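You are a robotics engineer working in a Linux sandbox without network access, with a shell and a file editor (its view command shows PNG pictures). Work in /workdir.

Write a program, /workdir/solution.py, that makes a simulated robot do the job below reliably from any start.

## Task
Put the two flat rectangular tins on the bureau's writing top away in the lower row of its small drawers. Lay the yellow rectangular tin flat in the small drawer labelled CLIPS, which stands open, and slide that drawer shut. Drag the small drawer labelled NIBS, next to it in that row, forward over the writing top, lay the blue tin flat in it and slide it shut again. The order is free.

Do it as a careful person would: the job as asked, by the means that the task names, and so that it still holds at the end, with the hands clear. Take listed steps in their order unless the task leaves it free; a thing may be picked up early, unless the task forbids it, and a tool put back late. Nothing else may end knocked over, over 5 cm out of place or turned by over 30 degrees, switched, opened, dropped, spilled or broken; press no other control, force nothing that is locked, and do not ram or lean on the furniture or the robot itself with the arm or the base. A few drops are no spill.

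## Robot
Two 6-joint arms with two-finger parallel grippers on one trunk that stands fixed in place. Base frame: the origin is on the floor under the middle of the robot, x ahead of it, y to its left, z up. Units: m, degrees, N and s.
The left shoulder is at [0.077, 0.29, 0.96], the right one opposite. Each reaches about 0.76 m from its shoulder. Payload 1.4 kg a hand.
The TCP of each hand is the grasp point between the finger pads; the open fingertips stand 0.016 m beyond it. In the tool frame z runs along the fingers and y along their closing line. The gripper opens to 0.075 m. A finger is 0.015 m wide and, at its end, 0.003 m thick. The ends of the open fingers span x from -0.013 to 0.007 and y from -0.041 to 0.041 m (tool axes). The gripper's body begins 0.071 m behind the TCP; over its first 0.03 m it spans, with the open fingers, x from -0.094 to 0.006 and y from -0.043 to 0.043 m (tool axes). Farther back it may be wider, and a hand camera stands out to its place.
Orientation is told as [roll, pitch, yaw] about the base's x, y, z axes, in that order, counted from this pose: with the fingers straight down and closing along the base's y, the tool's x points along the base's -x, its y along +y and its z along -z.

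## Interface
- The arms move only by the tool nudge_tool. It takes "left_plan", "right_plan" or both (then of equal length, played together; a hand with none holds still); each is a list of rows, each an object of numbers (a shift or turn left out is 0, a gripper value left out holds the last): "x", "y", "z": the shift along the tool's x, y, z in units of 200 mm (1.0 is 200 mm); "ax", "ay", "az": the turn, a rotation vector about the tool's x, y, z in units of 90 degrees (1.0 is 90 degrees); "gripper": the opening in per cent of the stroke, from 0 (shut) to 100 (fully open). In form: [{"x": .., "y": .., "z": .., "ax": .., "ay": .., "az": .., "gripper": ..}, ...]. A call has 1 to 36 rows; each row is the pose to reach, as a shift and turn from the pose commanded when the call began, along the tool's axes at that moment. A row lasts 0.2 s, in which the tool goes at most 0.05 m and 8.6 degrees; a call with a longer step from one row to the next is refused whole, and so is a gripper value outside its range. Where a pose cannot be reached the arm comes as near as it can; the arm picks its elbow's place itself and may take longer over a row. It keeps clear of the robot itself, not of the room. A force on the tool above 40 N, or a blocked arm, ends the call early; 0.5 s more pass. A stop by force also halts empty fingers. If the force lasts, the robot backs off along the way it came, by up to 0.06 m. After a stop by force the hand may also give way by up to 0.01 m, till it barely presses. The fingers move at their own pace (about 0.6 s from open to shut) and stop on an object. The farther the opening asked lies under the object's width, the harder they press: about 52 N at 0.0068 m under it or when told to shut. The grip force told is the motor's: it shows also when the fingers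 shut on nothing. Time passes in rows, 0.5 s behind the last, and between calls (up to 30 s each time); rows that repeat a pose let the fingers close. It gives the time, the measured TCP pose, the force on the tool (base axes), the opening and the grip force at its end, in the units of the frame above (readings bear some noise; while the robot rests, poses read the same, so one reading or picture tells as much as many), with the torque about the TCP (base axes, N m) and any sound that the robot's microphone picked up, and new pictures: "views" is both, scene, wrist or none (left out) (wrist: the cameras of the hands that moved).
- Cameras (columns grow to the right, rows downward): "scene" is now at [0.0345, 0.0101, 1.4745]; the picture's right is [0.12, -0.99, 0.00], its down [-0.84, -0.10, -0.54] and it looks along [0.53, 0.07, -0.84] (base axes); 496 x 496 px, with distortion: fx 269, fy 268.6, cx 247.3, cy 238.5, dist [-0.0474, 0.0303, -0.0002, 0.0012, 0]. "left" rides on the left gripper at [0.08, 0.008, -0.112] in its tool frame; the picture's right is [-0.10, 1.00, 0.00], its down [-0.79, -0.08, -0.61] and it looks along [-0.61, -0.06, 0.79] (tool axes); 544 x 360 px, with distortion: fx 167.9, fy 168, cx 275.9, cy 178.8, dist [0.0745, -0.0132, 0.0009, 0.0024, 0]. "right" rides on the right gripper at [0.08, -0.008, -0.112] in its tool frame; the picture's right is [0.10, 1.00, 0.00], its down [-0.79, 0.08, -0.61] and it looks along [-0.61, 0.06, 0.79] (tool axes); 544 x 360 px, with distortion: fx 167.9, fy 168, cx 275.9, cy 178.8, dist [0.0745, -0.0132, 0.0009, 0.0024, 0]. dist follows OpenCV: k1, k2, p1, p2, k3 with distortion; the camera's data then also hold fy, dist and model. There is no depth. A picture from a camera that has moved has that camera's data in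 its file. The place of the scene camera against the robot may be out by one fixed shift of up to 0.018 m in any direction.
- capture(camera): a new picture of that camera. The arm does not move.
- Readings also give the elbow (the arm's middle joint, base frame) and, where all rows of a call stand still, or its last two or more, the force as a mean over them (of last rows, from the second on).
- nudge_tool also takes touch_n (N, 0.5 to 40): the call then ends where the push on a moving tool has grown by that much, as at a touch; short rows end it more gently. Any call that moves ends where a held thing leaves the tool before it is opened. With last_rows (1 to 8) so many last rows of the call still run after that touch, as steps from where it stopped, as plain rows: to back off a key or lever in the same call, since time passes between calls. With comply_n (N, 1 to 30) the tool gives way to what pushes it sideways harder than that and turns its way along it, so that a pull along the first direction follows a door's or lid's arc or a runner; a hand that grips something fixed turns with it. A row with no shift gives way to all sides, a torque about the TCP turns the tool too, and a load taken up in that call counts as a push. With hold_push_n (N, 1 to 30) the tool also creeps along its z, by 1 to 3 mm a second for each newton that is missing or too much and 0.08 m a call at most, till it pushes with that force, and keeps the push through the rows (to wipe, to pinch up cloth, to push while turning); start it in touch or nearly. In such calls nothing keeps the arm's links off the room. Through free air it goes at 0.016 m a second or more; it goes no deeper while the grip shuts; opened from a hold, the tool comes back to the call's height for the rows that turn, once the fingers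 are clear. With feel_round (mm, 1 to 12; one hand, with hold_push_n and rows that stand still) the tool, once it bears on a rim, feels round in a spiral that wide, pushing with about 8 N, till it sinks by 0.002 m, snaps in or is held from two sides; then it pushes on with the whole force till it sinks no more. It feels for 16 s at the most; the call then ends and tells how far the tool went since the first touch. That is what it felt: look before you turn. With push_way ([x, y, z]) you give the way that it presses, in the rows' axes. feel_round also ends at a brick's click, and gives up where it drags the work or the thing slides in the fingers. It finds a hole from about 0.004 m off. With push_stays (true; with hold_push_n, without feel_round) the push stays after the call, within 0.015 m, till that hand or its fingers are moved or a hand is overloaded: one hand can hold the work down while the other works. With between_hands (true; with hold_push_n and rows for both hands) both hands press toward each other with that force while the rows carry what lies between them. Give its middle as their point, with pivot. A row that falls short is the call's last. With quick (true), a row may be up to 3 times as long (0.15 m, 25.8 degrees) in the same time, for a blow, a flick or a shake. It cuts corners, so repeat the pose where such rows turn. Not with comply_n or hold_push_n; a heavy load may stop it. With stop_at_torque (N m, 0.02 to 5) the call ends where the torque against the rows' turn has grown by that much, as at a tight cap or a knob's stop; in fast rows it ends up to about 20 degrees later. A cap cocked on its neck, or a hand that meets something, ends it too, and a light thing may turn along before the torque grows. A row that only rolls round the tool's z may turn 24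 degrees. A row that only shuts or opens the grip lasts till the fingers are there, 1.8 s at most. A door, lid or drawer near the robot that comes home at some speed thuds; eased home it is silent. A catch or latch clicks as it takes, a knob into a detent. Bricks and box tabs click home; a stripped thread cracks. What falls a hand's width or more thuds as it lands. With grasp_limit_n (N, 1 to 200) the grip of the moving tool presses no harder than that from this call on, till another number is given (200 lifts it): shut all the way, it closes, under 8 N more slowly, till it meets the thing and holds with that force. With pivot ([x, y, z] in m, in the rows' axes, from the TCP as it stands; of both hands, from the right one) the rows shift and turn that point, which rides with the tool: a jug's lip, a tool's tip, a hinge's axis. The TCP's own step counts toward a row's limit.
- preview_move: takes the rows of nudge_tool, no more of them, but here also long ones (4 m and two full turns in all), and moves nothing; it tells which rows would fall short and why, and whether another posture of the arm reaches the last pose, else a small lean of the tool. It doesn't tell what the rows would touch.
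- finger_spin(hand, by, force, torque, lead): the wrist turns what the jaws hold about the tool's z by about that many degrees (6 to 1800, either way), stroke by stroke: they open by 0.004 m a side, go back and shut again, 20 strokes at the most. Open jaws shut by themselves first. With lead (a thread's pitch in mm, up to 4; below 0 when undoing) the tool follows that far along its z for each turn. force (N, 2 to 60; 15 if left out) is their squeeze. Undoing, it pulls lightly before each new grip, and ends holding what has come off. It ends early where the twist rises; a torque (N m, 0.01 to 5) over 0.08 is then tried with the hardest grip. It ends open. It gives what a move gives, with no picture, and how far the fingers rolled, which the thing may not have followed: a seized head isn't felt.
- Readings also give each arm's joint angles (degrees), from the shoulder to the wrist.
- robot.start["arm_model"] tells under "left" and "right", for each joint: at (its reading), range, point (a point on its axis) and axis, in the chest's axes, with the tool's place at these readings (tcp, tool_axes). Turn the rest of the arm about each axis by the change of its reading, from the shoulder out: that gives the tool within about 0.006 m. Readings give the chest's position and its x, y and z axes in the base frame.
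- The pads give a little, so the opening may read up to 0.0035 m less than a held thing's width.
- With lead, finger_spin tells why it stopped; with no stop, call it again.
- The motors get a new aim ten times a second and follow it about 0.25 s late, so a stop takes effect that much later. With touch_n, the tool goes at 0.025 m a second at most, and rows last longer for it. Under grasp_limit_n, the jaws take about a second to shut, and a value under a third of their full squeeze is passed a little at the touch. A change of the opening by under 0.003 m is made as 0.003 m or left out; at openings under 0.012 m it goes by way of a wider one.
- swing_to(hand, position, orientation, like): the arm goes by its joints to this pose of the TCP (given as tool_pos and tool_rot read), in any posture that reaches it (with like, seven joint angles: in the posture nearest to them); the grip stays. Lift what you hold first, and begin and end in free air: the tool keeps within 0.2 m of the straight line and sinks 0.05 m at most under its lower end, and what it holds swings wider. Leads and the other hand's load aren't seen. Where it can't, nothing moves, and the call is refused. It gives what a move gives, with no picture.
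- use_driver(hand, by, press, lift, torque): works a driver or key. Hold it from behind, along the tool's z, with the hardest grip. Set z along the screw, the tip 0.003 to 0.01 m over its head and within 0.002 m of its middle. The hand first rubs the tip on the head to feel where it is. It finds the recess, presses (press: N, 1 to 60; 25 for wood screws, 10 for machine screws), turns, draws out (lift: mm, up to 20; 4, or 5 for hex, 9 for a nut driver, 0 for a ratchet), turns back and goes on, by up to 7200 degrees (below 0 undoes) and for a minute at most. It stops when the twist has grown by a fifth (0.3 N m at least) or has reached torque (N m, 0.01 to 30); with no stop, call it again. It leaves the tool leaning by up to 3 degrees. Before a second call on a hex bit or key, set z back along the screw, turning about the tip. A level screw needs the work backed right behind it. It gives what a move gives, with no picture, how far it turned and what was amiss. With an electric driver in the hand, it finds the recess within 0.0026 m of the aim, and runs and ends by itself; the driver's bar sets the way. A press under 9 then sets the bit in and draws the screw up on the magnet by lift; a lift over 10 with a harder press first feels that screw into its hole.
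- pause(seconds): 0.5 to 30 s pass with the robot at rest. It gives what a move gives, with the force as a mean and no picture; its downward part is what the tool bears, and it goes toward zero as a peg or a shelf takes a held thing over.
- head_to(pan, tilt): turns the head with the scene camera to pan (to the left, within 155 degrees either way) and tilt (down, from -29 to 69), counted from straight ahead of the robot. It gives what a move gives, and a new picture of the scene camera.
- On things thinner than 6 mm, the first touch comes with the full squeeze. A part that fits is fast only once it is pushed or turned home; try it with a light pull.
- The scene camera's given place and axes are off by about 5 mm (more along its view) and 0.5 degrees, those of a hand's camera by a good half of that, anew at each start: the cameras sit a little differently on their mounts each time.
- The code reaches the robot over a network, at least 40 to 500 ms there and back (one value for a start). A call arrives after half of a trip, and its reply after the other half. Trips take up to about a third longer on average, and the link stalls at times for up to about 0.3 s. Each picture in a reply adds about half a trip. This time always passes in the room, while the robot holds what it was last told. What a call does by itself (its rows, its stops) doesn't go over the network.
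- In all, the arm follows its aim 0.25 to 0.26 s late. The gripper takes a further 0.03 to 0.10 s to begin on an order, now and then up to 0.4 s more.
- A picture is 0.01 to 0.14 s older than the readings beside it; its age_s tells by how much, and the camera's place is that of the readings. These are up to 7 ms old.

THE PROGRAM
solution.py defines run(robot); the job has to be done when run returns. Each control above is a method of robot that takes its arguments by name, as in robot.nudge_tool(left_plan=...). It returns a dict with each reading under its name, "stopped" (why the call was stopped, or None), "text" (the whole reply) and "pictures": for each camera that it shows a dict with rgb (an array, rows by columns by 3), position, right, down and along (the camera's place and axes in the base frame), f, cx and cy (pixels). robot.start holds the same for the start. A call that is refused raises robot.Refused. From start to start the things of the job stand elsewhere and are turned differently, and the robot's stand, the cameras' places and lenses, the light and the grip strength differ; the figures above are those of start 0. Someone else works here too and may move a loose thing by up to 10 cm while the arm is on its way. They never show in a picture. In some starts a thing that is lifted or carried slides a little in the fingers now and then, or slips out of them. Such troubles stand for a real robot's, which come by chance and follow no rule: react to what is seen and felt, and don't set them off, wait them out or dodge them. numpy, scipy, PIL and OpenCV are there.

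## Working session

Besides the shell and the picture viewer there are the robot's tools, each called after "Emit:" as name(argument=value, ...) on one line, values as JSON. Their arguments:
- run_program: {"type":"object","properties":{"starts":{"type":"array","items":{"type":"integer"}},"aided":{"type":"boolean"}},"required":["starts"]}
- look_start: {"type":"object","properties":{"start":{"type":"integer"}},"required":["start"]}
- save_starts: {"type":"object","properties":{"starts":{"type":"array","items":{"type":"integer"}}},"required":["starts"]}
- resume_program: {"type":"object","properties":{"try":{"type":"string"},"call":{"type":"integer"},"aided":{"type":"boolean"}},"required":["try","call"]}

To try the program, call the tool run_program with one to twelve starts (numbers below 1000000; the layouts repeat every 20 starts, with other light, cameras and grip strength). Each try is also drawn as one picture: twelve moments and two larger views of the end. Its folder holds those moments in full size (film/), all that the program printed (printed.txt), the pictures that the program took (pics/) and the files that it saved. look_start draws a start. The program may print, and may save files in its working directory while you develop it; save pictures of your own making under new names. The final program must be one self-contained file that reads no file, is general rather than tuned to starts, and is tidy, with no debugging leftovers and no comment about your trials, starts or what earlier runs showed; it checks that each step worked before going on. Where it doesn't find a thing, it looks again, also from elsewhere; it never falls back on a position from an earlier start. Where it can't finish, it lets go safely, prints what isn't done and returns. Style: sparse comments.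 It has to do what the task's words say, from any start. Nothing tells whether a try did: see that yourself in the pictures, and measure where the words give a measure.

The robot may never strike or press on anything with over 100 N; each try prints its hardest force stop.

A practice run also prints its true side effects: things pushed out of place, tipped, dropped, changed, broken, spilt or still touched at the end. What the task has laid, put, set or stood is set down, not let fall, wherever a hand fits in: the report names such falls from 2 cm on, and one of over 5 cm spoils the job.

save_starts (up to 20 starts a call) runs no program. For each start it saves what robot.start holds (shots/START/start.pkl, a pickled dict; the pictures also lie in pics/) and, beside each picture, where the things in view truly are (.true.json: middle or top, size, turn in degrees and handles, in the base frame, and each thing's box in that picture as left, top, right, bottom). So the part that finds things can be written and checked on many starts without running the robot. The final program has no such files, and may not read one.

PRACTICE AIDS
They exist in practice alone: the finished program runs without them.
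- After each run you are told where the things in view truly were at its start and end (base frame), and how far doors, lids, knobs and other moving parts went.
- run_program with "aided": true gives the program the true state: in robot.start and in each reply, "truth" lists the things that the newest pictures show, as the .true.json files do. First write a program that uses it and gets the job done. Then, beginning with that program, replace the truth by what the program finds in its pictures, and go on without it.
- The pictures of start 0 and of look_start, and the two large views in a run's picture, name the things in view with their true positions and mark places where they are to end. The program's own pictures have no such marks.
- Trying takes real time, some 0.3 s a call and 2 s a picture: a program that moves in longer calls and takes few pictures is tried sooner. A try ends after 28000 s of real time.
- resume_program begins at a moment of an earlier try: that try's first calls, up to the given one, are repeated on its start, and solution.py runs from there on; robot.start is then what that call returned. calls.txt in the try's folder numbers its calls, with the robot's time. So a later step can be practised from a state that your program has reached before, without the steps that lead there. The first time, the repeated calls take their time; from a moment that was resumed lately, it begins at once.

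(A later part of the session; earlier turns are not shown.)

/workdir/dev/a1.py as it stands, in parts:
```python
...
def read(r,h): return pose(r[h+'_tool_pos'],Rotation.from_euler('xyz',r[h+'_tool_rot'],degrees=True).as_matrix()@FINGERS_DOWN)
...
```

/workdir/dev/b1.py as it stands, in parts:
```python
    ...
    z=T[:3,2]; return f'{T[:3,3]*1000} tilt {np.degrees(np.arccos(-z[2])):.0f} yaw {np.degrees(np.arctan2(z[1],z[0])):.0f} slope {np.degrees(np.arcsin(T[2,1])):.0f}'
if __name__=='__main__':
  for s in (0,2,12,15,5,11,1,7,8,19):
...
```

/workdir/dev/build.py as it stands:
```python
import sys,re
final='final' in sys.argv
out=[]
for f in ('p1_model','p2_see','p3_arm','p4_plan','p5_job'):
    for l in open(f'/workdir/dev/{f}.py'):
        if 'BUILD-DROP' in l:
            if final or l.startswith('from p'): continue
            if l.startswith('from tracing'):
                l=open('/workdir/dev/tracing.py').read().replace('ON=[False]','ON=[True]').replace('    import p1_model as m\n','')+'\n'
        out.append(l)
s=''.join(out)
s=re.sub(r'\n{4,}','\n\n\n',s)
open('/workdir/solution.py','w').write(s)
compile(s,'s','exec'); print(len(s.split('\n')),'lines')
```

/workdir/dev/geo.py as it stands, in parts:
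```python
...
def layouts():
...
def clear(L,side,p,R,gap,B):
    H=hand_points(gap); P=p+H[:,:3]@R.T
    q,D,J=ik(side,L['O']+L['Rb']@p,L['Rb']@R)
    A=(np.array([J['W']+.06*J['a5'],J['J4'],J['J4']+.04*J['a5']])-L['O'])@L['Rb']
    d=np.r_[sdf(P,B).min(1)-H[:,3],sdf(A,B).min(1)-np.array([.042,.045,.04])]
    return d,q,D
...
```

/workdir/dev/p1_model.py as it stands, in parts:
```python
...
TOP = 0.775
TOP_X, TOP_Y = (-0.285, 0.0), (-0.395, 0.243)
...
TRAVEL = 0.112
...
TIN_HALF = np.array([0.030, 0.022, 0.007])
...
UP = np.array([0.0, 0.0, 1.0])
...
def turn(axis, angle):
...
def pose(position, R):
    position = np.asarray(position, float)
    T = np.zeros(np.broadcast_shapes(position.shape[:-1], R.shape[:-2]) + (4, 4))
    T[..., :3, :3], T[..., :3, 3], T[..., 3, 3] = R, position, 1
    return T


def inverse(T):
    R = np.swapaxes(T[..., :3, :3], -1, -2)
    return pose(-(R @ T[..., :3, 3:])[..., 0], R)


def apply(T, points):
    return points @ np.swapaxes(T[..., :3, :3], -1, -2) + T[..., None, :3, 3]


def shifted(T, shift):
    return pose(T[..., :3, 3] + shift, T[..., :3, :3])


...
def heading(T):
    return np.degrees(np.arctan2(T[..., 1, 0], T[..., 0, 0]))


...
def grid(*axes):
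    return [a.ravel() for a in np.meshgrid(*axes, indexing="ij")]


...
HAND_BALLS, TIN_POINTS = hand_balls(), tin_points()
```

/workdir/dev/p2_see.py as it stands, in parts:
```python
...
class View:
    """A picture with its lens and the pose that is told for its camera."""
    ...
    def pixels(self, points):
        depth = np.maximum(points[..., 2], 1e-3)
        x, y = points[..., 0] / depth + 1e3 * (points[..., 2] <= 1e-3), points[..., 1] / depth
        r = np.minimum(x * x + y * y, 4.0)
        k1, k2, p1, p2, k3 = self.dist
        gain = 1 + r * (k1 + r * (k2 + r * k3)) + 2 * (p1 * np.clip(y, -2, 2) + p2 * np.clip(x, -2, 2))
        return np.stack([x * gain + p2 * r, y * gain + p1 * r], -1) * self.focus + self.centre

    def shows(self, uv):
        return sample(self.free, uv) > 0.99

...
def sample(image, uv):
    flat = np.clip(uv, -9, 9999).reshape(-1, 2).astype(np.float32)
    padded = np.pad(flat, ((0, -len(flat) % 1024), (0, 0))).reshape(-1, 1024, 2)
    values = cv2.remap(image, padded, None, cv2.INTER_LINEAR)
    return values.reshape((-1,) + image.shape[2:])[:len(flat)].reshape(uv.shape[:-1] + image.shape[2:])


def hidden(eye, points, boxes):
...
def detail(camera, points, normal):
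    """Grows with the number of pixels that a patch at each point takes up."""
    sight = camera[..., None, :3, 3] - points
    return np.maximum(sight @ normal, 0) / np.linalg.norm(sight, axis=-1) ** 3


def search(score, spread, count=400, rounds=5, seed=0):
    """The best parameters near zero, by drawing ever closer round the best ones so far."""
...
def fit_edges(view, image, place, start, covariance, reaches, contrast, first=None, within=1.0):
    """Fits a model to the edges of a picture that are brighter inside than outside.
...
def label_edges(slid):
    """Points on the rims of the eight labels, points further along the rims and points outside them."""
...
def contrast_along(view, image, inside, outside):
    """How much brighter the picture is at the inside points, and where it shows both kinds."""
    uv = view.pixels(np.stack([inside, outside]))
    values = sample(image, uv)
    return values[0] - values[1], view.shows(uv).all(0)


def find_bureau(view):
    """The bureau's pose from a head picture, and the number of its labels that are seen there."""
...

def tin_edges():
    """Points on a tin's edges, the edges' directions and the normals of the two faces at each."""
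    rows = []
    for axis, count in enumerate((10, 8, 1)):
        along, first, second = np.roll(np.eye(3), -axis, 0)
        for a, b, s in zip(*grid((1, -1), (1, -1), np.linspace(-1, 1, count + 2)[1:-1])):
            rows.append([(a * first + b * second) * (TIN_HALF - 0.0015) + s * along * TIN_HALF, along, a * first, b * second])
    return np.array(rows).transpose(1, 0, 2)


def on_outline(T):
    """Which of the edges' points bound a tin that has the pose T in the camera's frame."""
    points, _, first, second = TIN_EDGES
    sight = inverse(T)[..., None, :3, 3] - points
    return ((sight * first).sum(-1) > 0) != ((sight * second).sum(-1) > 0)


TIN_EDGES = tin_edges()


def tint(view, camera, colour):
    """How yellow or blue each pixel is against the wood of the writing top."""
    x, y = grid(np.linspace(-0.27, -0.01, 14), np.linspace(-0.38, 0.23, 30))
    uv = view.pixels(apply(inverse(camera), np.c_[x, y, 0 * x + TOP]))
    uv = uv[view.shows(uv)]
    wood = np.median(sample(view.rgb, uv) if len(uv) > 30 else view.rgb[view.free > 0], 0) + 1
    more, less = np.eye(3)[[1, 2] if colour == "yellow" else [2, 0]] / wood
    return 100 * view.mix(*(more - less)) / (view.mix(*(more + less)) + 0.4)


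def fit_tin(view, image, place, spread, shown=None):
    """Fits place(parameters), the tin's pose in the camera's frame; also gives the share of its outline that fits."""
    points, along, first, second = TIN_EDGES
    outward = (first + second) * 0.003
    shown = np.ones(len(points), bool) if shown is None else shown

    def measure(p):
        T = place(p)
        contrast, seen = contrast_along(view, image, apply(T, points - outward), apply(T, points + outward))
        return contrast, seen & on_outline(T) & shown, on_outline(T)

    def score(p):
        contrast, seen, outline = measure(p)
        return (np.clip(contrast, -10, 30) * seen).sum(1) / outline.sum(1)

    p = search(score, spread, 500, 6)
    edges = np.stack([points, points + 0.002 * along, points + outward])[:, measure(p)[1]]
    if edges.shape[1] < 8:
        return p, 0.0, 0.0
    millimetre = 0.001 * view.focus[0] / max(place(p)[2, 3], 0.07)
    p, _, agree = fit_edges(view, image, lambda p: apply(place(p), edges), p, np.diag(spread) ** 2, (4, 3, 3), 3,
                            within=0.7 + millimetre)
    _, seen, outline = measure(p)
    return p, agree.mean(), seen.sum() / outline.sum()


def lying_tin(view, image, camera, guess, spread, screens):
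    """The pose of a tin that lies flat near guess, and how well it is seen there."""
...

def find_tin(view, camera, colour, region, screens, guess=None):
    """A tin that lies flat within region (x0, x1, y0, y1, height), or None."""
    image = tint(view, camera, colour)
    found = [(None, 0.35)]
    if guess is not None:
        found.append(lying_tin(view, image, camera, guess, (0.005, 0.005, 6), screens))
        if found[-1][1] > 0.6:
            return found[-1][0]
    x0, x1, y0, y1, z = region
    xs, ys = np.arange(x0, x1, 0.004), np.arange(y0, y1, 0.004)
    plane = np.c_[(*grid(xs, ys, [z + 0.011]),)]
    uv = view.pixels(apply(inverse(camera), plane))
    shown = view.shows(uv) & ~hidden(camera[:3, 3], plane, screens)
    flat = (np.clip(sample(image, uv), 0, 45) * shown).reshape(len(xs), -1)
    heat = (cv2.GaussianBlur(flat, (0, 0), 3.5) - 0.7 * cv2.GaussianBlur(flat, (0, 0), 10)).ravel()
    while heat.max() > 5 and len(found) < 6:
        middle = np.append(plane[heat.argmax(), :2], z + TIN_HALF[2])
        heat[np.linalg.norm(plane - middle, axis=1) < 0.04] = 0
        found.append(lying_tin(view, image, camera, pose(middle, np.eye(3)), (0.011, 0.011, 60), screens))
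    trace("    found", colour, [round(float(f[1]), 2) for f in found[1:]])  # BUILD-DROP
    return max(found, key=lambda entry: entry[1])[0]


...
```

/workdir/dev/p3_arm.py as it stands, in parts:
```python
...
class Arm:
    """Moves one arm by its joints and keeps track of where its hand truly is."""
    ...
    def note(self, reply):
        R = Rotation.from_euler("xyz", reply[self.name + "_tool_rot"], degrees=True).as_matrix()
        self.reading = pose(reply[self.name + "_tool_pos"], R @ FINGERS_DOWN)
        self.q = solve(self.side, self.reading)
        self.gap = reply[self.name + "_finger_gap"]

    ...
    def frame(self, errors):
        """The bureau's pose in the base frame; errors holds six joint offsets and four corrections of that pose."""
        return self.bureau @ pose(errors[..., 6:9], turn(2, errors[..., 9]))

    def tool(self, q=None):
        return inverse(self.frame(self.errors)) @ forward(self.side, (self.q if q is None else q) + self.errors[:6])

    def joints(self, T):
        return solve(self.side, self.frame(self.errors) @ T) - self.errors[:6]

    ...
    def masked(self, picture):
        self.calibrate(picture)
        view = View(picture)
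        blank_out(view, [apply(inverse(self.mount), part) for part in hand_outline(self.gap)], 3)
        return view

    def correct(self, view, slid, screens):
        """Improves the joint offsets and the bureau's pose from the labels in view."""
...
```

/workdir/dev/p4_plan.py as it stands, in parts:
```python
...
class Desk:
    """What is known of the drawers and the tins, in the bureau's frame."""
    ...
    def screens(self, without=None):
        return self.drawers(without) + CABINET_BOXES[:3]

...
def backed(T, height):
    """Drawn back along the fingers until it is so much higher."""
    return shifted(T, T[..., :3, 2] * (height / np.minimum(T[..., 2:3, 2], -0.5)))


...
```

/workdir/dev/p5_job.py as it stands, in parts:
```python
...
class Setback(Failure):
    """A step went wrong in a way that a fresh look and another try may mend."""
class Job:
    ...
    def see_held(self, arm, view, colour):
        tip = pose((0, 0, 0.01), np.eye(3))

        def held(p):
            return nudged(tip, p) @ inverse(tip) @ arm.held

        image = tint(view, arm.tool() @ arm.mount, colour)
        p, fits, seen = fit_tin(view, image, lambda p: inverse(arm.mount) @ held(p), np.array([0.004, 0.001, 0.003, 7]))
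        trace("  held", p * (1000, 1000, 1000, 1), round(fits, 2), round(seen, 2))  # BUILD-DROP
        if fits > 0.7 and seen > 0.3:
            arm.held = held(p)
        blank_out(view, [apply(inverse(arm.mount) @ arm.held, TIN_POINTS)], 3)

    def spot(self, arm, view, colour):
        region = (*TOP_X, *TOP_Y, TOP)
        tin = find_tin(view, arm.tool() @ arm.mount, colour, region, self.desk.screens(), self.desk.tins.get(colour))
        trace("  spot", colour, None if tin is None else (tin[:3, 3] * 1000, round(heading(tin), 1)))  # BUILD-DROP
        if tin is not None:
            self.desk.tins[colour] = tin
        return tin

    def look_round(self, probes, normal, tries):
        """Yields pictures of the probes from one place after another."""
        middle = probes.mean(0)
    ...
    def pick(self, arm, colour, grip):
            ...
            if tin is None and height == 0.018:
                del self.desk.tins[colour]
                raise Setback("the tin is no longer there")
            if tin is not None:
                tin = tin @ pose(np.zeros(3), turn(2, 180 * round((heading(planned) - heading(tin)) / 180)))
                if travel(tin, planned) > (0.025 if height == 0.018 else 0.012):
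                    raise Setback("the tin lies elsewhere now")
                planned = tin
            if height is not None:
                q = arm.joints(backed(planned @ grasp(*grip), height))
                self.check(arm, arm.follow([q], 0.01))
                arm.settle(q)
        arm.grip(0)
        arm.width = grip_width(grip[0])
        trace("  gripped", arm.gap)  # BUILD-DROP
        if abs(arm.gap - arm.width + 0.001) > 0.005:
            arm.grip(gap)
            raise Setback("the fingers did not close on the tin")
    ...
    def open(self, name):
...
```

View /tmp/m.png

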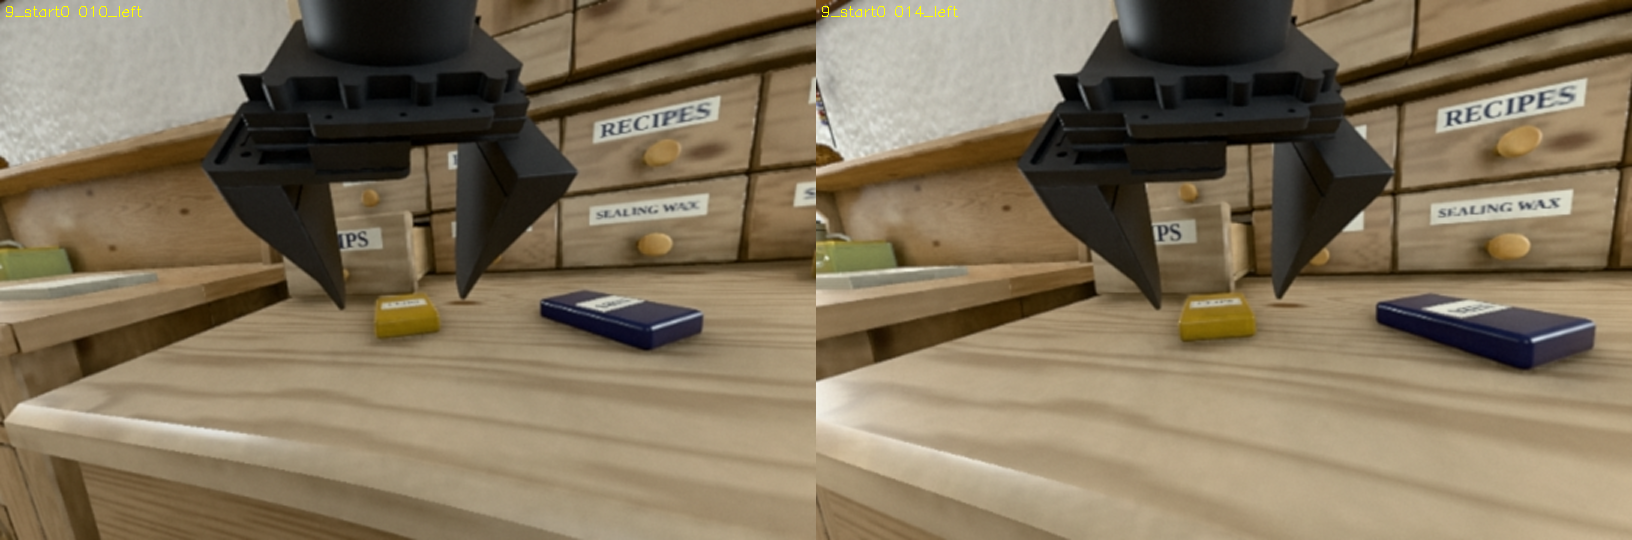

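```bash
cd /workdir/dev && python3 - <<'E'
s=open('p5_job.py').read()
old=s[s.index("            if tin is not None:\n                tin = tin @ pose"):s.index("            if height is not None:\n                q = arm.joints(backed(planned")]
new='''            if tin is not None:
                turned = (heading(tin) - heading(planned) + 90) % 180 - 90
                if np.linalg.norm((tin - planned)[:3, 3]) > (0.02 if height == 0.018 else 0.012) or abs(turned) > 12:
                    raise Setback("the tin lies elsewhere now")
                planned = pose(tin[:3, 3], turn(2, heading(planned) + turned / 2))
'''
s=s.replace(old,new)
open('p5_job.py','w').write(s)
E
python3 build.py
```

```text
1301 lines
```

Emit:
run_program(starts=[0])

```text
start 0: the program crashed; ended at 28 s after 10 calls; force stops 0; side effects: none; picture: runs/010_start0/film.png
truly, at the start (base frame, m): paper clip tin middle [0.601, 0.007, 0.782], turned -70.0 degrees; clips drawer middle [0.708, 0.086, 0.812], slid to 0.112 (shut 0.0, open 0.112); nibs drawer middle [0.82, -0.064, 0.812], slid to 0.0 (shut 0.0, open 0.112); nib tin middle [0.603, -0.123, 0.782], turned 127.0 degrees; polishing block middle [0.541, -0.33, 0.792], turned -80.0 degrees
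truly, at the end (base frame, m): paper clip tin middle [0.601, 0.007, 0.782], turned -70.0 degrees; pigeon clips top [0.74, 0.086, 0.794], turned 0.0 degrees; clips drawer middle [0.708, 0.086, 0.812], slid to 0.112 (shut 0.0, open 0.112); nibs drawer middle [0.82, -0.064, 0.812], slid to 0.0 (shut 0.0, open 0.112); nib tin middle [0.603, -0.123, 0.782], turned 127.0 degrees; top bureau drawer middle [0.657, -0.14, 0.648], slid to 0.0 (shut 0.0, open 0.304); receipts drawer middle [0.82, -0.064, 0.897], slid to 0.0 (shut 0.0, open 0.112); bills drawer middle [0.82, 0.086, 0.897], slid to 0.0 (shut 0.0, open 0.112); polishing block middle [0.541, -0.33, 0.792], turned -80.0 degrees; sealing wax drawer middle [0.82, -0.214, 0.812], slid to 0.0 (shut 0.0, open 0.112); recipes drawer middle [0.82, -0.214, 0.897], slid to 0.0 (shut 0.0, open 0.112); beeswax tin middle [0.696, -0.33, 0.787], turned -90.0 degrees; soups tin middle [0.85, -0.072, 1.051], turned -85.0 degrees; cakes tin middle [0.853, 0.054, 1.051], turned -94.0 degrees; middle bureau drawer middle [0.654, -0.14, 0.454], slid to 0.0 (shut 0.0, open 0.304); jams tin middle [0.851, -0.208, 1.051], turned -92.0 degrees
truly, parts that move: clips drawer slides from 0 (shut) to 112 (open) mm: 112 at the start, 112 to 112 on the way, 112 at the end; nibs drawer slides from 0 (shut) to 112 (open) mm: 0 at the start, 0 to 0 on the way, 0 at the end; bills drawer slides from 0 (shut) to 112 (open) mm: 0 at the start, 0 to 0 on the way, 0 at the end; receipts drawer slides from 0 (shut) to 112 (open) mm: 0 at the start, 0 to 0 on the way, 0 at the end; left cookbook cupboard door turns from 0 (shut) to 100 (open) degrees: 0 at the start, 0 to 0 on the way, 0 at the end; recipes drawer slides from 0 (shut) to 112 (open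) mm: 0 at the start, 0 to 0 on the way, 0 at the end; top bureau drawer slides from 0 (shut) to 304 (open) mm: 0 at the start, 0 to 0 on the way, 0 at the end; sealing wax drawer slides from 0 (shut) to 112 (open) mm: 0 at the start, 0 to 0 on the way, 0 at the end
Traceback (most recent call last):
  File "solution.py", line 1300, in run
    Job(robot).run()
    ~~~~~~~~~~~~~~^^
  File "solution.py", line 1294, in run
    self.put_away(colour, name)
    ~~~~~~~~~~~~~^^^^^^^^^^^^^^
  File "solution.py", line 1277, in put_away
    self.pick(mover, colour, hold)
    ~~~~~~~~~^^^^^^^^^^^^^^^^^^^^^
  File "solution.py", line 1140, in pick
    raise Setback("the tin lies elsewhere now")
<run_path>.Setback: the tin lies elsewhere now
```

```bash
cd /workdir && tail -12 runs/010_start0/trace.txt; cat > dev/rep.py <<'E'
import pickle,cv2,sys
from p5_job import *
np.set_printoptions(suppress=True,linewidth=200,precision=1)
def load(run,n,before=False):
    d=pickle.load(open(f'/workdir/runs/{run}/look{n:02d}.pkl','rb'))
    a=Arm.__new__(Arm); a.__dict__.update(d['arm']); k=Desk(); k.slid=d['slid']; k.tins=d['tins']
    if before: a.errors,a.doubt,a.held=a.before
    v=a.masked(a.shot['pictures'][a.name]); a.lens=v
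    return a,k,v
def draw(v,sets,k=3,crop=None,img=None):
    o=np.ascontiguousarray(v.rgb.astype(np.uint8)[...,::-1]) if img is None else np.clip(img,0,255).astype(np.uint8)[...,None].repeat(3,2)
    o=cv2.resize(o,None,fx=k,fy=k,interpolation=cv2.INTER_CUBIC)
    for pts,col in sets:
        for u in v.pixels(pts.reshape(-1,3)): cv2.circle(o,tuple(((np.clip(u,-99,999)+.5)*k).astype(int)),1,col,-1)
    if crop: o=o[crop[2]*k:crop[3]*k,crop[0]*k:crop[1]*k]
    return np.ascontiguousarray(o[::-1,::-1])
def overlay(run,n,k=2,crop=None):
    a,d,v=load(run,n); C=inverse(a.tool()@a.mount)
    S=[(apply(C,label_edges(list(d.slid.values()))[0]),(0,0,255))]
    for T in d.tins.values(): S.append((apply(C@T,TIN_EDGES[0]),(0,255,0)))
    if a.held is not None: S.append((apply(inverse(a.mount)@a.held,TIN_EDGES[0]),(255,0,255)))
    o=draw(v,S,k,crop); cv2.putText(o,f'{run} {n}',(4,16),0,.5,(0,255,255),1); return o
if __name__=='__main__':
    run=sys.argv[1]; k=int(sys.argv[2]); crop=None if k<3 else (150,400,60,260); ims=[overlay(run,int(n),k,crop) for n in sys.argv[3:]]
    c=3 if k==1 else 2
    while len(ims)%c: ims.append(ims[0]*0)
    cv2.imwrite('/tmp/m.png',np.vstack([np.hstack(ims[i:i+c]) for i in range(0,len(ims),c)]))
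E
cd dev; python3 rep.py 010_start0 3 2 3
```

```text
  l t21 at [-215.4   51.7  822.3] err [-2.1 -1.4 -9.9] q [ 39.  65.  46.  45. 125.  53.] dq [ 0.1  1.3 -0.6  0.2 -0.6  0. ] +++-++ F [-4.0, 5.7, 0.9] gap 0.066
  fix 65/65 moves tip by [-0.9  0.5 -2.2]
  drawers {'CLIPS': None, 'NIBS': None}
  look 2 at [-216.3   52.1  820.2]
  spot yellow (array([-164.3,   72.2,  782. ]), np.float64(22.7))
  l t25 at [-188.6   56.   823. ] err [ 4.9 -4.7 12.7] q [ 37.  68.  41.  44. 126.  52.] dq [ 0.1 -1.1  0.  -1.1 -0.  -0.6] -+--+- F [-6.0, 4.7, -0.1] gap 0.066
  l t28 at [-192.7   60.8  810.5] err [0.7 0.1 0.3] q [ 37.  69.  40.  45. 126.  52.] dq [-0.   0.1 -0.2 -0.1  0.1 -0.3] -+0+0+ F [-4.6, 3.1, -0.5] gap 0.066
  fix 57/58 moves tip by [-1.6 -3.   0.3]
  drawers {'CLIPS': None, 'NIBS': None}
  look 3 at [-194.3   57.8  810.9]
    found yellow [0.0, 0.0, 0.0, 0.0, 0.71]
  spot yellow (array([-203.7,  258.4,  782. ]), np.float64(14.9))
```

View /tmp/m.png

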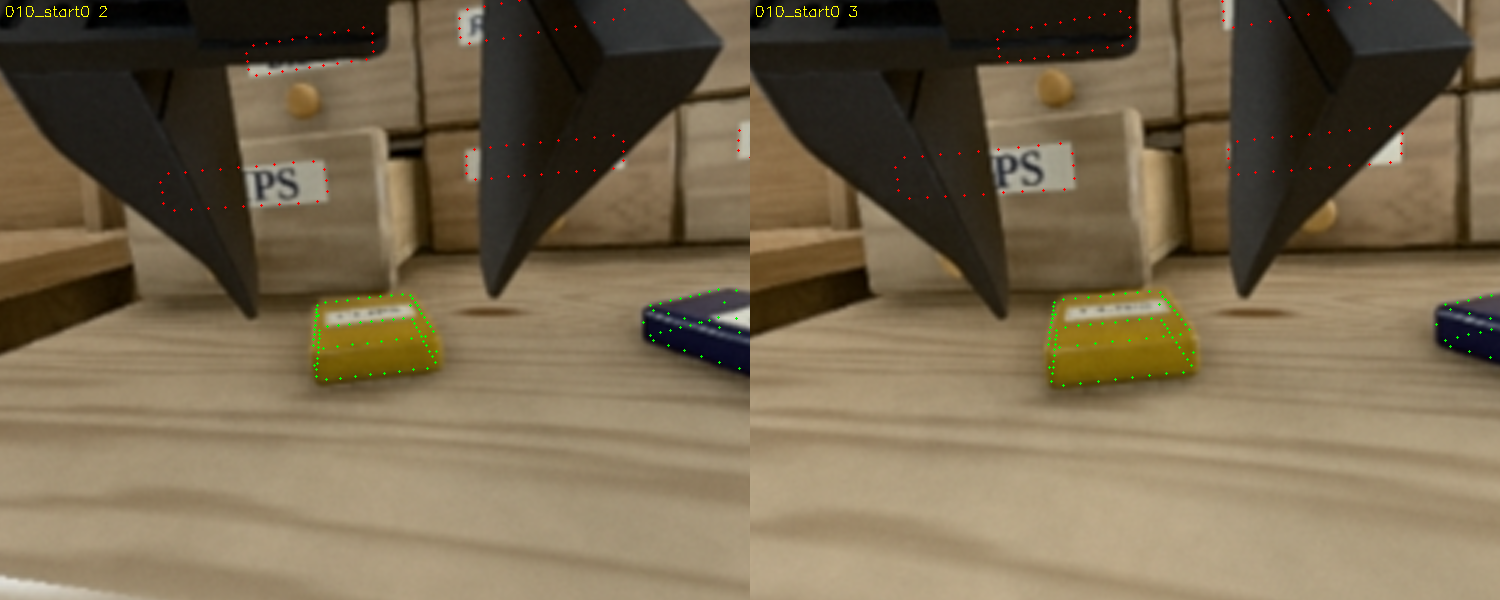

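```bash
cd /workdir/dev && cat > c2.py <<'E'
from rep import *
import geo
Ls=geo.layouts()
class R: pass
def dataset():
    out=[]
    for s in (0,1,8,11,12,19):
        i,log=pickle.load(open(f'../runs/006_start{s}/log.pkl','rb')); L=Ls[s]; rb=R(); rb.start=log[0]
        B=find_bureau(View([r for r in log if 'scene' in r['pictures']][-1]['pictures']['scene']))[0]
        A={h:Arm(rb,h) for h in('left','right')}
        for a in A.values(): a.bureau=B
        for r in log[1:]:
            h=r.get('hand')
            if h is None or h not in r['pictures'] or 'scene' in r['pictures']: continue
            a=A[h]; a.note(r); v=a.masked(r['pictures'][h]); d=Desk()
            if a.correct(v,(TRAVEL,0),d.screens()): out.append((s,v,a.tool()@a.mount))
    for run,ns in(('009_start0',(1,2,3)),('010_start0',(2,3))):
        for n in ns:
            a,d,v=load(run,n); out.append((0,v,a.tool()@a.mount))
    return out
D=dataset(); pickle.dump(D,open('tinset.pkl','wb')); print(len(D))
# rectified tops
ims=[]
for s,v,C in D:
    for c in('yellow','blue'):
        p,yaw=Ls[s]['tins'][c[0]]; T=pose(p,turn(2,yaw+90))
        if detail(C,T[None,:3,3],UP)[0]<14: continue
        T,w=lying_tin(v,tint(v,C,c),C,T,(.005,.005,6),[])
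        if w<.7: continue
        x,y=np.meshgrid(np.arange(-45,45,.5)/1000,np.arange(-35,35,.5)/1000)
        im=sample(v.rgb,v.pixels(apply(inverse(C)@T,np.stack([x,y,0*x+.007],-1).reshape(-1,3))).reshape(*x.shape,2)).astype(np.uint8)[...,::-1].copy()
        cv2.rectangle(im,(30,26),(150,114),(0,0,255),1); ims.append(im)
ims=ims[:32]
while len(ims)%8: ims.append(ims[0]*0)
cv2.imwrite('/tmp/m.png',np.vstack([np.hstack(ims[i:i+8]) for i in range(0,len(ims),8)]))
E
python3 c2.py
```

```text
93
```

View /tmp/m.png

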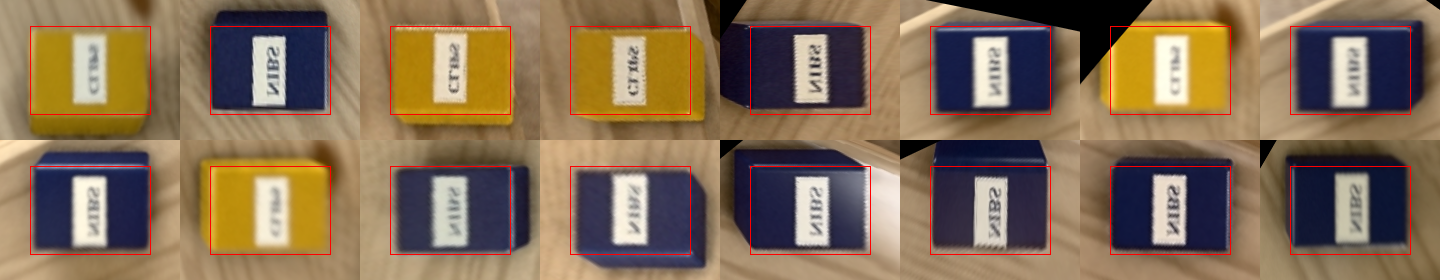

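```bash
cd /workdir/dev && cat > c3.py <<'E'
from rep import *
import geo,p2_see
Ls=geo.layouts(); D=pickle.load(open('tinset.pkl','rb')); d=Desk()
rows=[]
orig=p2_see.lying_tin
def feats(v,im,C,T):
    M=inverse(C)@T; pts,al,f,s=TIN_EDGES; out=(f+s)*.003
    shown=~hidden(C[:3,3],apply(T,pts*(1.1,1.1,1)+.001*UP),d.screens())
    con,seen=contrast_along(v,im,apply(M,pts-out),apply(M,pts+out)); ol=on_outline(M); seen&=ol&shown
    def val(P):
        uv=v.pixels(apply(M,P)); ok=v.shows(uv)&~hidden(C[:3,3],apply(T,P),d.screens()); return sample(im,uv)[ok]
    band=val(np.c_[tuple(grid((-.024,-.02,-.016,.016,.02,.024),np.linspace(-.016,.016,5),[.007]))]); lab=val(np.c_[tuple(grid((-.003,.003),np.linspace(-.012,.012,5),[.007]))])
    ring=val((pts+out*2)[ol])
    med=lambda x:np.median(x) if len(x) else np.nan
    return [seen.sum()/ol.sum(),(con[seen]>8).mean() if seen.any() else 0,med(band),med(lab),med(ring),detail(C,T[None,:3,3],UP)[0]]
cands=[]
def spy(view,image,camera,guess,spread,screens):
    def lying(p): return shifted(guess, p * (1, 1, 0)) @ pose(np.zeros(3), turn(2, p[..., 2]))
    p,_,_=fit_tin(view,image,lambda p:inverse(camera)@lying(p),np.array(spread))
    shown=~hidden(camera[:3,3],apply(lying(p),TIN_EDGES[0]*(1.1,1.1,1)+.001*UP),screens)
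    q,fits,seen=fit_tin(view,image,lambda q:inverse(camera)@lying(p+q),np.array([.003,.003,6]),shown)
    cands.append((lying(p+q),fits,image)); return lying(p+q),0
p2_see.lying_tin=spy
for i,(s,v,C) in enumerate(D):
    for c in('yellow','blue'):
        p,yaw=Ls[s]['tins'][c[0]]; T0=pose(p,turn(2,yaw+90)); cands.clear()
        p2_see.find_tin(v,C,c,(*TOP_X,*TOP_Y,TOP),d.screens(),T0)
        for k,(T,fits,im) in enumerate(cands):
            e=np.linalg.norm((T-T0)[:2,3])*1000; a=abs((heading(T)-heading(T0)+90)%180-90)
            rows.append([i,c=='blue',k,e,a,fits,*feats(v,im,C,T),*T[:2,3]*1000])
pickle.dump(np.array(rows,float),open('feat.pkl','wb'))
E
time python3 c3.py; cat > c4.py <<'E'
import pickle,numpy as np
np.set_printoptions(suppress=True,linewidth=200,precision=2,threshold=99999)
r=pickle.load(open('feat.pkl','rb'))
print('i blue k err ang fits seen con band lab ring detail x y')
r=r[(r[:,6]>.4)&(r[:,11]>2.5)]
t=r[(r[:,3]<6)&(r[:,4]<7)]; f=r[(r[:,3]>9)|(r[:,4]>12)]
for b in(0,1):
    print('true',b,len(t[t[:,1]==b])); print(np.nanpercentile(t[t[:,1]==b][:,3:12],[0,3,10,50,90,100],axis=0))
print(t[(t[:,5]<.72)|(t[:,7]<.75)])
print('false'); print(f[(f[:,7]>.55)&(f[:,8]>12)&(f[:,5]>.5)])
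E
python3 c4.py
```

```text
i blue k err ang fits seen con band lab ring detail x y
true 0 144
[[  0.11   0.     0.42   0.42   0.61   3.72 -13.45  -6.96   3.39]
 [  0.41   0.01   0.67   0.46   0.73   9.23 -13.07  -6.65   3.53]
 [  0.56   0.09   0.76   0.53   0.84  30.31 -11.52  -2.15   4.79]
 [  1.27   0.45   0.89   1.     0.89  49.69  -8.79   0.26   8.86]
 [  2.68   1.88   0.96   1.     0.92  57.45  -6.85   2.5   17.1 ]
 [  5.54   5.21   1.     1.     1.    60.73  -3.82   3.76  20.08]]
true 1 167
[[ 0.12  0.    0.34  0.45  0.84 15.45 11.35 -3.35  3.02]
 [ 0.28  0.02  0.63  0.5   0.89 15.6  14.01 -2.76  3.76]
 [ 0.52  0.11  0.76  0.59  1.   17.72 14.54 -1.4   4.03]
 [ 1.3   0.55  0.96  1.    1.   33.06 16.02  0.8   9.74]
 [ 2.85  1.55  1.    1.    1.   41.57 18.83  2.57 19.48]
 [ 5.93  3.15  1.    1.    1.   46.   22.52  4.42 36.81]]
[[   0.      0.      0.      5.46    0.19    0.47    0.47    1.     49.7    -4.67    1.82   12.97 -162.09   65.89]
 [   0.      0.      2.      5.49    0.21    0.47    0.47    1.     49.68   -4.68    1.82   12.97 -162.07   65.86]
 [   0.      0.      4.      5.52    0.19    0.42    0.47    1.     49.69   -4.69    1.82   12.97 -162.06   65.84]
 [   3.      1.      0.      3.19    2.28    0.63    0.76    0.93   24.34   17.34    1.24    4.58 -162.45  -62.16]
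 [   3.      1.      1.      3.16    2.29    0.63    0.76    0.93   24.34   17.34    1.24    4.59 -162.46  -62.13]
 [   3.      1.      3.      3.16    2.31    0.63    0.76    0.93   24.34   17.34    1.24    4.59 -162.45  -62.13]
 [  23.      1.      0.      3.57    2.26    0.7     0.82    1.     38.25   18.43    0.03   27.11 -197.34  -18.4 ]
 [  23.      1.      1.      3.65    2.23    0.67    0.82    1.     38.3    18.47   -0.06   27.09 -197.27  -18.43]
 [  23.      1.      2.      3.64    2.22    0.67    0.82    1.     38.31   18.46   -0.05   27.09 -197.26  -18.41]
 [  28.      1.      2.      1.85    1.7     0.71    0.68    1.     38.47   18.39    0.62   18.2  -198.92  -16.21]
 [  42.      0.      0.      5.54    0.48    0.68    1.      0.92   53.62   -3.92    1.84   10.2  -153.47   36.3 ]
 [  42.      0.      2.      5.51    0.45    0.68    1.      0.92   53.49   -3.83    1.84   10.2  -153.5    36.34]
 [  42.      0.      3.      5.52    0.52    0.66    1.      0.92   53.62   -3.92    1.84   10.2  -153.48   36.3 ]
 [  54.      0.      1.      3.58    5.21    0.59    0.53    0.85   40.83   -9.89   -2.75   19.28 -256.35  152.41]
 [  59.      0.      0.      1.      2.11    0.79    1.      0.71    3.72   -9.91   -1.85    5.25 -259.64  149.23]
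 [  59.      0.      2.      0.98    2.24    0.82    1.      0.68    3.93   -9.9    -1.79    5.25 -259.58  149.22]
 [  67.      0.      0.      1.6     0.29    0.71    0.61    0.87   47.14  -10.94   -0.39   11.97 -183.47  161.53]
 [  67.      0.      4.      1.6     0.19    0.71    0.61    0.87   47.23  -10.93   -0.39   11.97 -183.46  161.56]
 [  71.      0.      0.      2.7     2.01    0.72    0.76    0.9    49.55  -10.18   -1.56    5.07 -185.82  159.43]
 [  71.      0.      3.      2.68    1.96    0.72    0.76    0.9    49.55  -10.19   -1.55    5.07 -185.82  159.44]
 [  85.      1.      0.      5.93    1.66    0.34    1.      0.87   24.29   22.5     0.29    6.68 -185.15   61.4 ]
 [  85.      1.      1.      5.75    2.13    0.39    1.      0.89   24.33   22.41    0.28    6.69 -185.3    61.31]
 [  85.      1.      3.      5.65    1.93    0.34    1.      0.89   24.33   22.41    0.36    6.69 -185.4    61.28]
 [  85.      1.      4.      5.91    1.39    0.34    1.      0.84   24.27   22.52    0.34    6.68 -185.15   61.38]
 [  89.      0.      0.      1.06    2.86    0.79    1.      0.71   28.73   -4.24    2.89    7.95 -164.27   72.02]
 [  90.      0.      0.      2.67    1.31    0.84    1.      0.61   29.43   -3.82    2.74   10.07 -166.17   69.44]
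 [  91.      0.      0.      1.23    2.73    0.79    1.      0.71   30.38   -5.16    2.48    8.16 -164.51   72.11]]
false
[[  17.      0.      3.    298.     74.06    0.64    0.61    0.57   15.67   12.7    12.15    4.24   13.25   47.14]
 [  18.      0.      3.    103.37   27.8     0.55    1.      0.61   21.17   16.21    2.59    2.57 -194.7   258.78]
 [  20.      0.      3.    101.73   68.83    0.68    1.      0.55   27.16   27.28    6.58    6.47 -213.49  267.89]
 [  22.      0.      1.     12.63   88.18    0.8     0.53    0.7    30.14   23.97   -5.55   15.67 -244.55  169.54]
 [  22.      0.      3.    102.37   69.91    0.79    1.      0.68   21.47   17.02    1.09    5.79 -212.74  268.25]
 [  25.      0.      4.     93.99   18.51    0.62    0.89    0.59   23.48   32.6     3.25    4.2  -214.11  259.62]
 [  31.      0.      1.    304.72   43.56    0.53    0.5     0.79   46.05   45.76   21.56    5.23  -57.51 -251.32]
 [  50.      0.      1.    442.42   69.14    0.63    1.      0.68   38.04   31.59    6.85    2.51  -77.84 -253.63]
 [  50.      0.      2.    442.42   69.58    0.61    1.      0.68   38.07   31.6     6.7     2.51  -77.81 -253.61]
 [  50.      0.      3.    442.54   70.2     0.63    1.      0.68   37.8    31.56    6.62    2.51  -77.86 -253.77]
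 [  59.      0.      1.    442.59   18.76    0.67    0.47    0.83   48.37   43.76    7.51    4.16  -65.24 -247.92]
 [  59.      0.      4.    442.69   18.52    0.61    0.47    0.83   48.32   43.68    7.58    4.16  -65.23 -248.02]
 [  59.      1.      2.    231.5    83.25    0.84    1.      0.79   14.92   18.61    1.17    3.84 -263.13  185.48]
 [  68.      0.      3.    231.8    46.32    0.95    0.5     0.74   13.73     nan    7.87    3.94   20.64   55.02]
 [  83.      0.      2.    109.7    69.31    0.58    1.      0.58   23.78   28.67   13.77    6.41 -171.12  267.58]
 [  89.      0.      1.     33.69    1.31    0.58    1.      0.63   36.1    44.58    1.42   13.35 -195.37   58.72]
 [  90.      0.      1.     32.89    0.14    0.55    1.      0.63   36.28   44.3     1.2    17.46 -194.78   59.42]
 [  91.      0.      1.     34.23    0.89    0.58    1.      0.63   34.07   46.7     1.2    13.8  -195.99   58.85]
 [  92.      0.      0.     11.07    0.53    0.53    1.      0.68   24.29   13.85    2.11   11.75 -174.38   67.15]
 [  92.      0.      1.     33.25    0.82    0.53    1.      0.63   37.15   45.92    0.88   17.74 -195.27   59.71]
 [  92.      0.      4.    191.55    5.15    0.71    1.      0.87   20.97   25.85    2.95    2.51 -203.67  258.4 ]]
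real	2m16.865s
user	1m50.843s
sys	0m25.151s
```

```bash
cd /workdir/dev && python3 - <<'E'
s=open('p2_see.py').read()
a=s.index('def tin_edges('); b=s.index('def tint(')
s=s[:a]+'''def tin_edges():
    """Points on the edges of a tin and of its label: their directions, the way out of the colour, the two faces' normals."""
    rows = []
    for axis, count in enumerate((10, 8, 1)):
        along, first, second = np.roll(np.eye(3), -axis, 0)
        for a, b, s in zip(*grid((1, -1), (1, -1), np.linspace(-1, 1, count + 2)[1:-1])):
            corner = a * first + b * second
            rows.append([corner * (TIN_HALF - 0.001) + s * along * TIN_HALF, along, corner, a * first, b * second])
    for a, y in zip(*grid((1, -1), np.linspace(-0.013, 0.013, 6))):
        rows.append([(0.0085 * a, y, TIN_HALF[2]), (0, 1, 0), (-1.4 * a, 0, 0), UP, -UP])
    return np.array(rows).transpose(1, 0, 2)


def on_outline(T):
    """Which of the edges' points bound the colour of a tin that has the pose T in the camera's frame."""
    points, _, _, first, second = TIN_EDGES
    sight = inverse(T)[..., None, :3, 3] - points
    return ((sight * first).sum(-1) > 0) != ((sight * second).sum(-1) > 0)


TIN_EDGES = tin_edges()
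ON_LABEL = np.arange(TIN_EDGES.shape[1]) >= TIN_EDGES.shape[1] - 12


'''+s[b:]
a=s.index('def fit_tin('); b=s.index('def find_tin(')
s=s[:a]+'''def fit_tin(view, image, place, spread, shown=True):
    """Fits place(parameters), the tin's pose in the camera's frame.

    Also gives the share of the outline that is seen, the share of that which fits, and the label's contrast.
    """
    points, along, outward = TIN_EDGES[0], TIN_EDGES[1], 0.003 * TIN_EDGES[2]

    def measure(p):
        T = place(p)
        contrast, seen = contrast_along(view, image, apply(T, points - outward), apply(T, points + outward))
        return contrast, seen & on_outline(T) & shown, on_outline(T)

    def score(p):
        contrast, seen, outline = measure(p)
        return (np.clip(contrast, -10, 30) * seen).sum(1) / outline.sum(1)

    p = search(score, spread, 500, 6)
    used = measure(p)[1]
    if (used & ~ON_LABEL).sum() < 8:
        return p, 0.0, 0.0, 0.0
    edges = np.stack([points, points + 0.002 * along, points + outward])[:, used]
    millimetre = 0.001 * view.focus[0] / max(place(p)[2, 3], 0.07)
    p, _, agree = fit_edges(view, image, lambda p: apply(place(p), edges), p, np.diag(spread) ** 2, (4, 3, 3), 3,
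                            within=0.8 + 1.3 * millimetre)
    contrast, seen, outline = measure(p)
    label = contrast[seen & ON_LABEL]
    return p, seen[outline & ~ON_LABEL].mean(), agree[~ON_LABEL[used]].mean(), label.mean() if len(label) > 3 else np.inf


def lying_tin(view, image, camera, colour, guess, spread, screens):
    """The pose of a tin that lies flat near guess, and how well it is seen there."""
    def lying(p):
        return shifted(guess, p * (1, 1, 0)) @ pose(np.zeros(3), turn(2, p[..., 2]))

    p = fit_tin(view, image, lambda p: inverse(camera) @ lying(p), np.array(spread))[0]
    shown = ~hidden(camera[:3, 3], apply(lying(p), TIN_EDGES[0] * (1.1, 1.1, 1) + 0.001 * UP), screens)
    q, seen, fits, label = fit_tin(view, image, lambda q: inverse(camera) @ lying(p + q), np.array([0.003, 0.003, 6]), shown)
    tin = lying(p + q)
    uv = view.pixels(apply(inverse(camera) @ tin, TIN_POINTS * 0.85))
    coloured = (sample(image, uv) > 22)[view.shows(uv)].sum() > 10 and (colour == "blue" or label > 10)
    return tin, fits * seen * (coloured and fits > 0.65 and detail(camera, tin[None, :3, 3], UP)[0] > 2.8)


'''+s[b:]
s=s.replace("lying_tin(view, image, camera, guess, (0.005","lying_tin(view, image, camera, colour, guess, (0.005")
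s=s.replace('''        found.append(lying_tin(view, image, camera, pose(middle, np.eye(3)), (0.011, 0.011, 60), screens))
''','''        tin, quality = lying_tin(view, image, camera, colour, pose(middle, np.eye(3)), (0.011, 0.011, 60), screens)
        found.append((tin, quality * (x0 < tin[0, 3] < x1 and y0 < tin[1, 3] < y1)))
''')
open('p2_see.py','w').write(s)
s=open('p5_job.py').read()
s=s.replace("p, fits, seen = fit_tin(","p, seen, fits, _ = fit_tin(")
open('p5_job.py','w').write(s)
E
cat > c5.py <<'E'
from rep import *
import geo,p2_see,time
Ls=geo.layouts(); D=pickle.load(open('tinset.pkl','rb')); d=Desk()
E=[];miss=0;t=time.time()
for i,(s,v,C) in enumerate(D):
    for c in('yellow','blue'):
        p,yaw=Ls[s]['tins'][c[0]]; T0=pose(p,turn(2,yaw+90))
        uv=v.pixels(apply(inverse(C)@T0,TIN_POINTS)); vis=(v.shows(uv)&~hidden(C[:3,3],apply(T0,TIN_POINTS),d.screens())).mean(); det=detail(C,T0[None,:3,3],UP)[0]
        for g in ([None]+([T0@pose((.003,.003,0),turn(2,3))] if vis>.5 else [])):
            T=find_tin(v,C,c,(*TOP_X,*TOP_Y,TOP),d.screens(),g)
            if T is None:
                if vis>.7 and det>3: print('missed',i,s,c,g is not None,round(vis,2),round(det,1))
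                continue
            e=np.linalg.norm((T-T0)[:2,3])*1000; a=abs((heading(T)-heading(T0)+90)%180-90); E.append((e,a))
            if e>4.5 or a>3.5 or i>=88: print(i,s,c,g is not None,(T-T0)[:2,3]*1000,round(a,1),round(vis,2),round(det,1))
print(len(E),np.percentile(E,[50,90,100],axis=0),time.time()-t)
E
python3 c5.py
```

```text
missed 0 0 blue False 1.0 5.2
missed 0 0 blue True 1.0 5.2
missed 3 0 blue False 0.88 4.7
missed 3 0 blue True 0.88 4.7
4 0 blue False [ 2.  -4.1] 0.1 1.0 3.1
4 0 blue True [ 2.1 -4.1] 0.1 1.0 3.1
6 0 blue False [-0.8 -3.4] 3.5 1.0 4.0
6 0 blue True [-0.7 -3.4] 3.5 1.0 4.0
7 0 blue False [ 2.1 -5. ] 0.1 1.0 4.0
7 0 blue True [ 2.3 -5.1] 0.1 1.0 4.0
26 1 blue False [1.4 0.9] 5.3 0.92 15.1
26 1 blue True [1.4 0.9] 5.6 0.92 15.1
missed 45 11 blue False 1.0 4.1
missed 45 11 blue True 1.0 4.1
74 12 yellow False [11.   5.5] 1.9 0.9 12.4
74 12 yellow True [11.   5.5] 1.9 0.9 12.4
missed 76 19 blue False 1.0 6.8
missed 76 19 blue True 1.0 6.8
missed 78 19 blue False 1.0 5.9
missed 78 19 blue True 1.0 5.9
missed 81 19 blue False 1.0 9.0
missed 81 19 blue True 1.0 9.0
missed 85 19 blue False 1.0 7.0
missed 85 19 blue True 1.0 7.0
87 19 blue False [1.5 1. ] 4.1 1.0 11.2
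87 19 blue True [1.5 1. ] 4.1 1.0 11.2
88 0 yellow False [0.6 1. ] 0.9 1.0 7.5
88 0 yellow True [0.6 1. ] 0.9 1.0 7.5
88 0 blue False [ 3.  -0.3] 1.6 1.0 5.1
88 0 blue True [ 3.1 -0.4] 1.6 1.0 5.1
missed 89 0 yellow False 1.0 8.0
89 0 yellow True [-0.4  0.8] 1.8 1.0 8.0
89 0 blue False [ 2.5 -1.2] 0.4 1.0 7.2
89 0 blue True [ 2.5 -1.2] 0.4 1.0 7.2
90 0 yellow False [ 0.2 -0.3] 0.8 1.0 9.6
90 0 yellow True [ 0.2 -0.3] 0.8 1.0 9.6
90 0 blue False [ 2.1 -1.3] 0.9 1.0 8.5
90 0 blue True [ 2.1 -1.2] 1.0 1.0 8.5
91 0 yellow False [-0.6  1. ] 1.6 1.0 8.1
91 0 yellow True [-0.7  1. ] 1.7 1.0 8.1
91 0 blue False [ 1.9 -0.6] 0.2 1.0 7.3
91 0 blue True [ 1.8 -0.6] 0.2 1.0 7.3
92 0 yellow False [-0.8  1.9] 4.0 1.0 9.7
92 0 yellow True [-0.8  1.8] 3.9 1.0 9.7
92 0 blue False [ 2.1 -1.1] 1.2 1.0 8.2
92 0 blue True [ 2.1 -1.1] 1.0 1.0 8.2
202 [[ 1.3  0.6]
 [ 2.7  1.6]
 [12.3  5.6]] 184.08901810646057
```

```bash
cd /workdir/dev && cat > c6.py <<'E'
from rep import *
import geo,p2_see,time
Ls=geo.layouts(); D=pickle.load(open('tinset.pkl','rb')); d=Desk()
ims=[]
for i in (0,3,45,76,78,81,85,26,74,87):
    s,v,C=D[i]; c='yellow' if i==74 else 'blue'
    p,yaw=Ls[s]['tins'][c[0]]; T0=pose(p,turn(2,yaw+90)); im=tint(v,C,c)
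    f=lambda p:inverse(C)@T0@pose(p*(1,1,0),turn(2,p[...,2]))
    r=fit_tin(v,im,f,np.array([.004,.004,5])); uv=v.pixels(apply(f(r[0]),TIN_POINTS*.85))
    print(i,r[0]*(1000,1000,1),np.round(r[1:],2).tolist(),np.percentile(sample(im,uv),[10,50,90]))
    u=v.pixels(f(r[0])[None,:3,3])[0].astype(int); u=np.clip(u,35,(509,325)); cr=(u[0]-35,u[0]+35,u[1]-35,u[1]+35)
    S=[(apply(f(r[0]),TIN_EDGES[0][on_outline(f(r[0]))]),(0,0,255))]
    ims.append(np.vstack([draw(v,S,4,cr),draw(v,S,4,cr,im*4+60)]))
cv2.imwrite('/tmp/m.png',np.vstack([np.hstack(ims[:5]),np.hstack(ims[5:])]))
E
python3 c6.py
```

```text
0 [2.4 3.3 0.4] [1.0, 0.66, 5.25] [10.4 17.7 24.5]
3 [ 3.   3.6 -3. ] [0.74, 0.63, 5.15] [12.8 24.  30.9]
45 [-4.   1.  -0.9] [1.0, 0.63, 5.63] [ 9.3 19.4 27.3]
76 [0.7 2.8 0.1] [1.0, 0.5, 11.23] [11.2 28.2 42.8]
78 [0.3 2.3 0.7] [1.0, 0.61, 5.41] [ 8.7 20.  42.7]
81 [-5.   3.3  0.6] [1.0, 0.5, 9.78] [ 6.1 25.3 38.1]
85 [ 0.7  1.9 -0.2] [1.0, 0.58, 3.83] [20.7 24.8 29.6]
26 [ 0.7  1.2 -5.4] [0.82, 0.82, 10.43] [16.6 25.8 35.9]
74 [ -3.7 -11.8  -1.9] [0.97, 0.89, 64.05] [ 0.  53.3 57. ]
87 [1.8 0.2 3.5] [1.0, 0.68, 19.86] [14.7 28.3 43.7]
```

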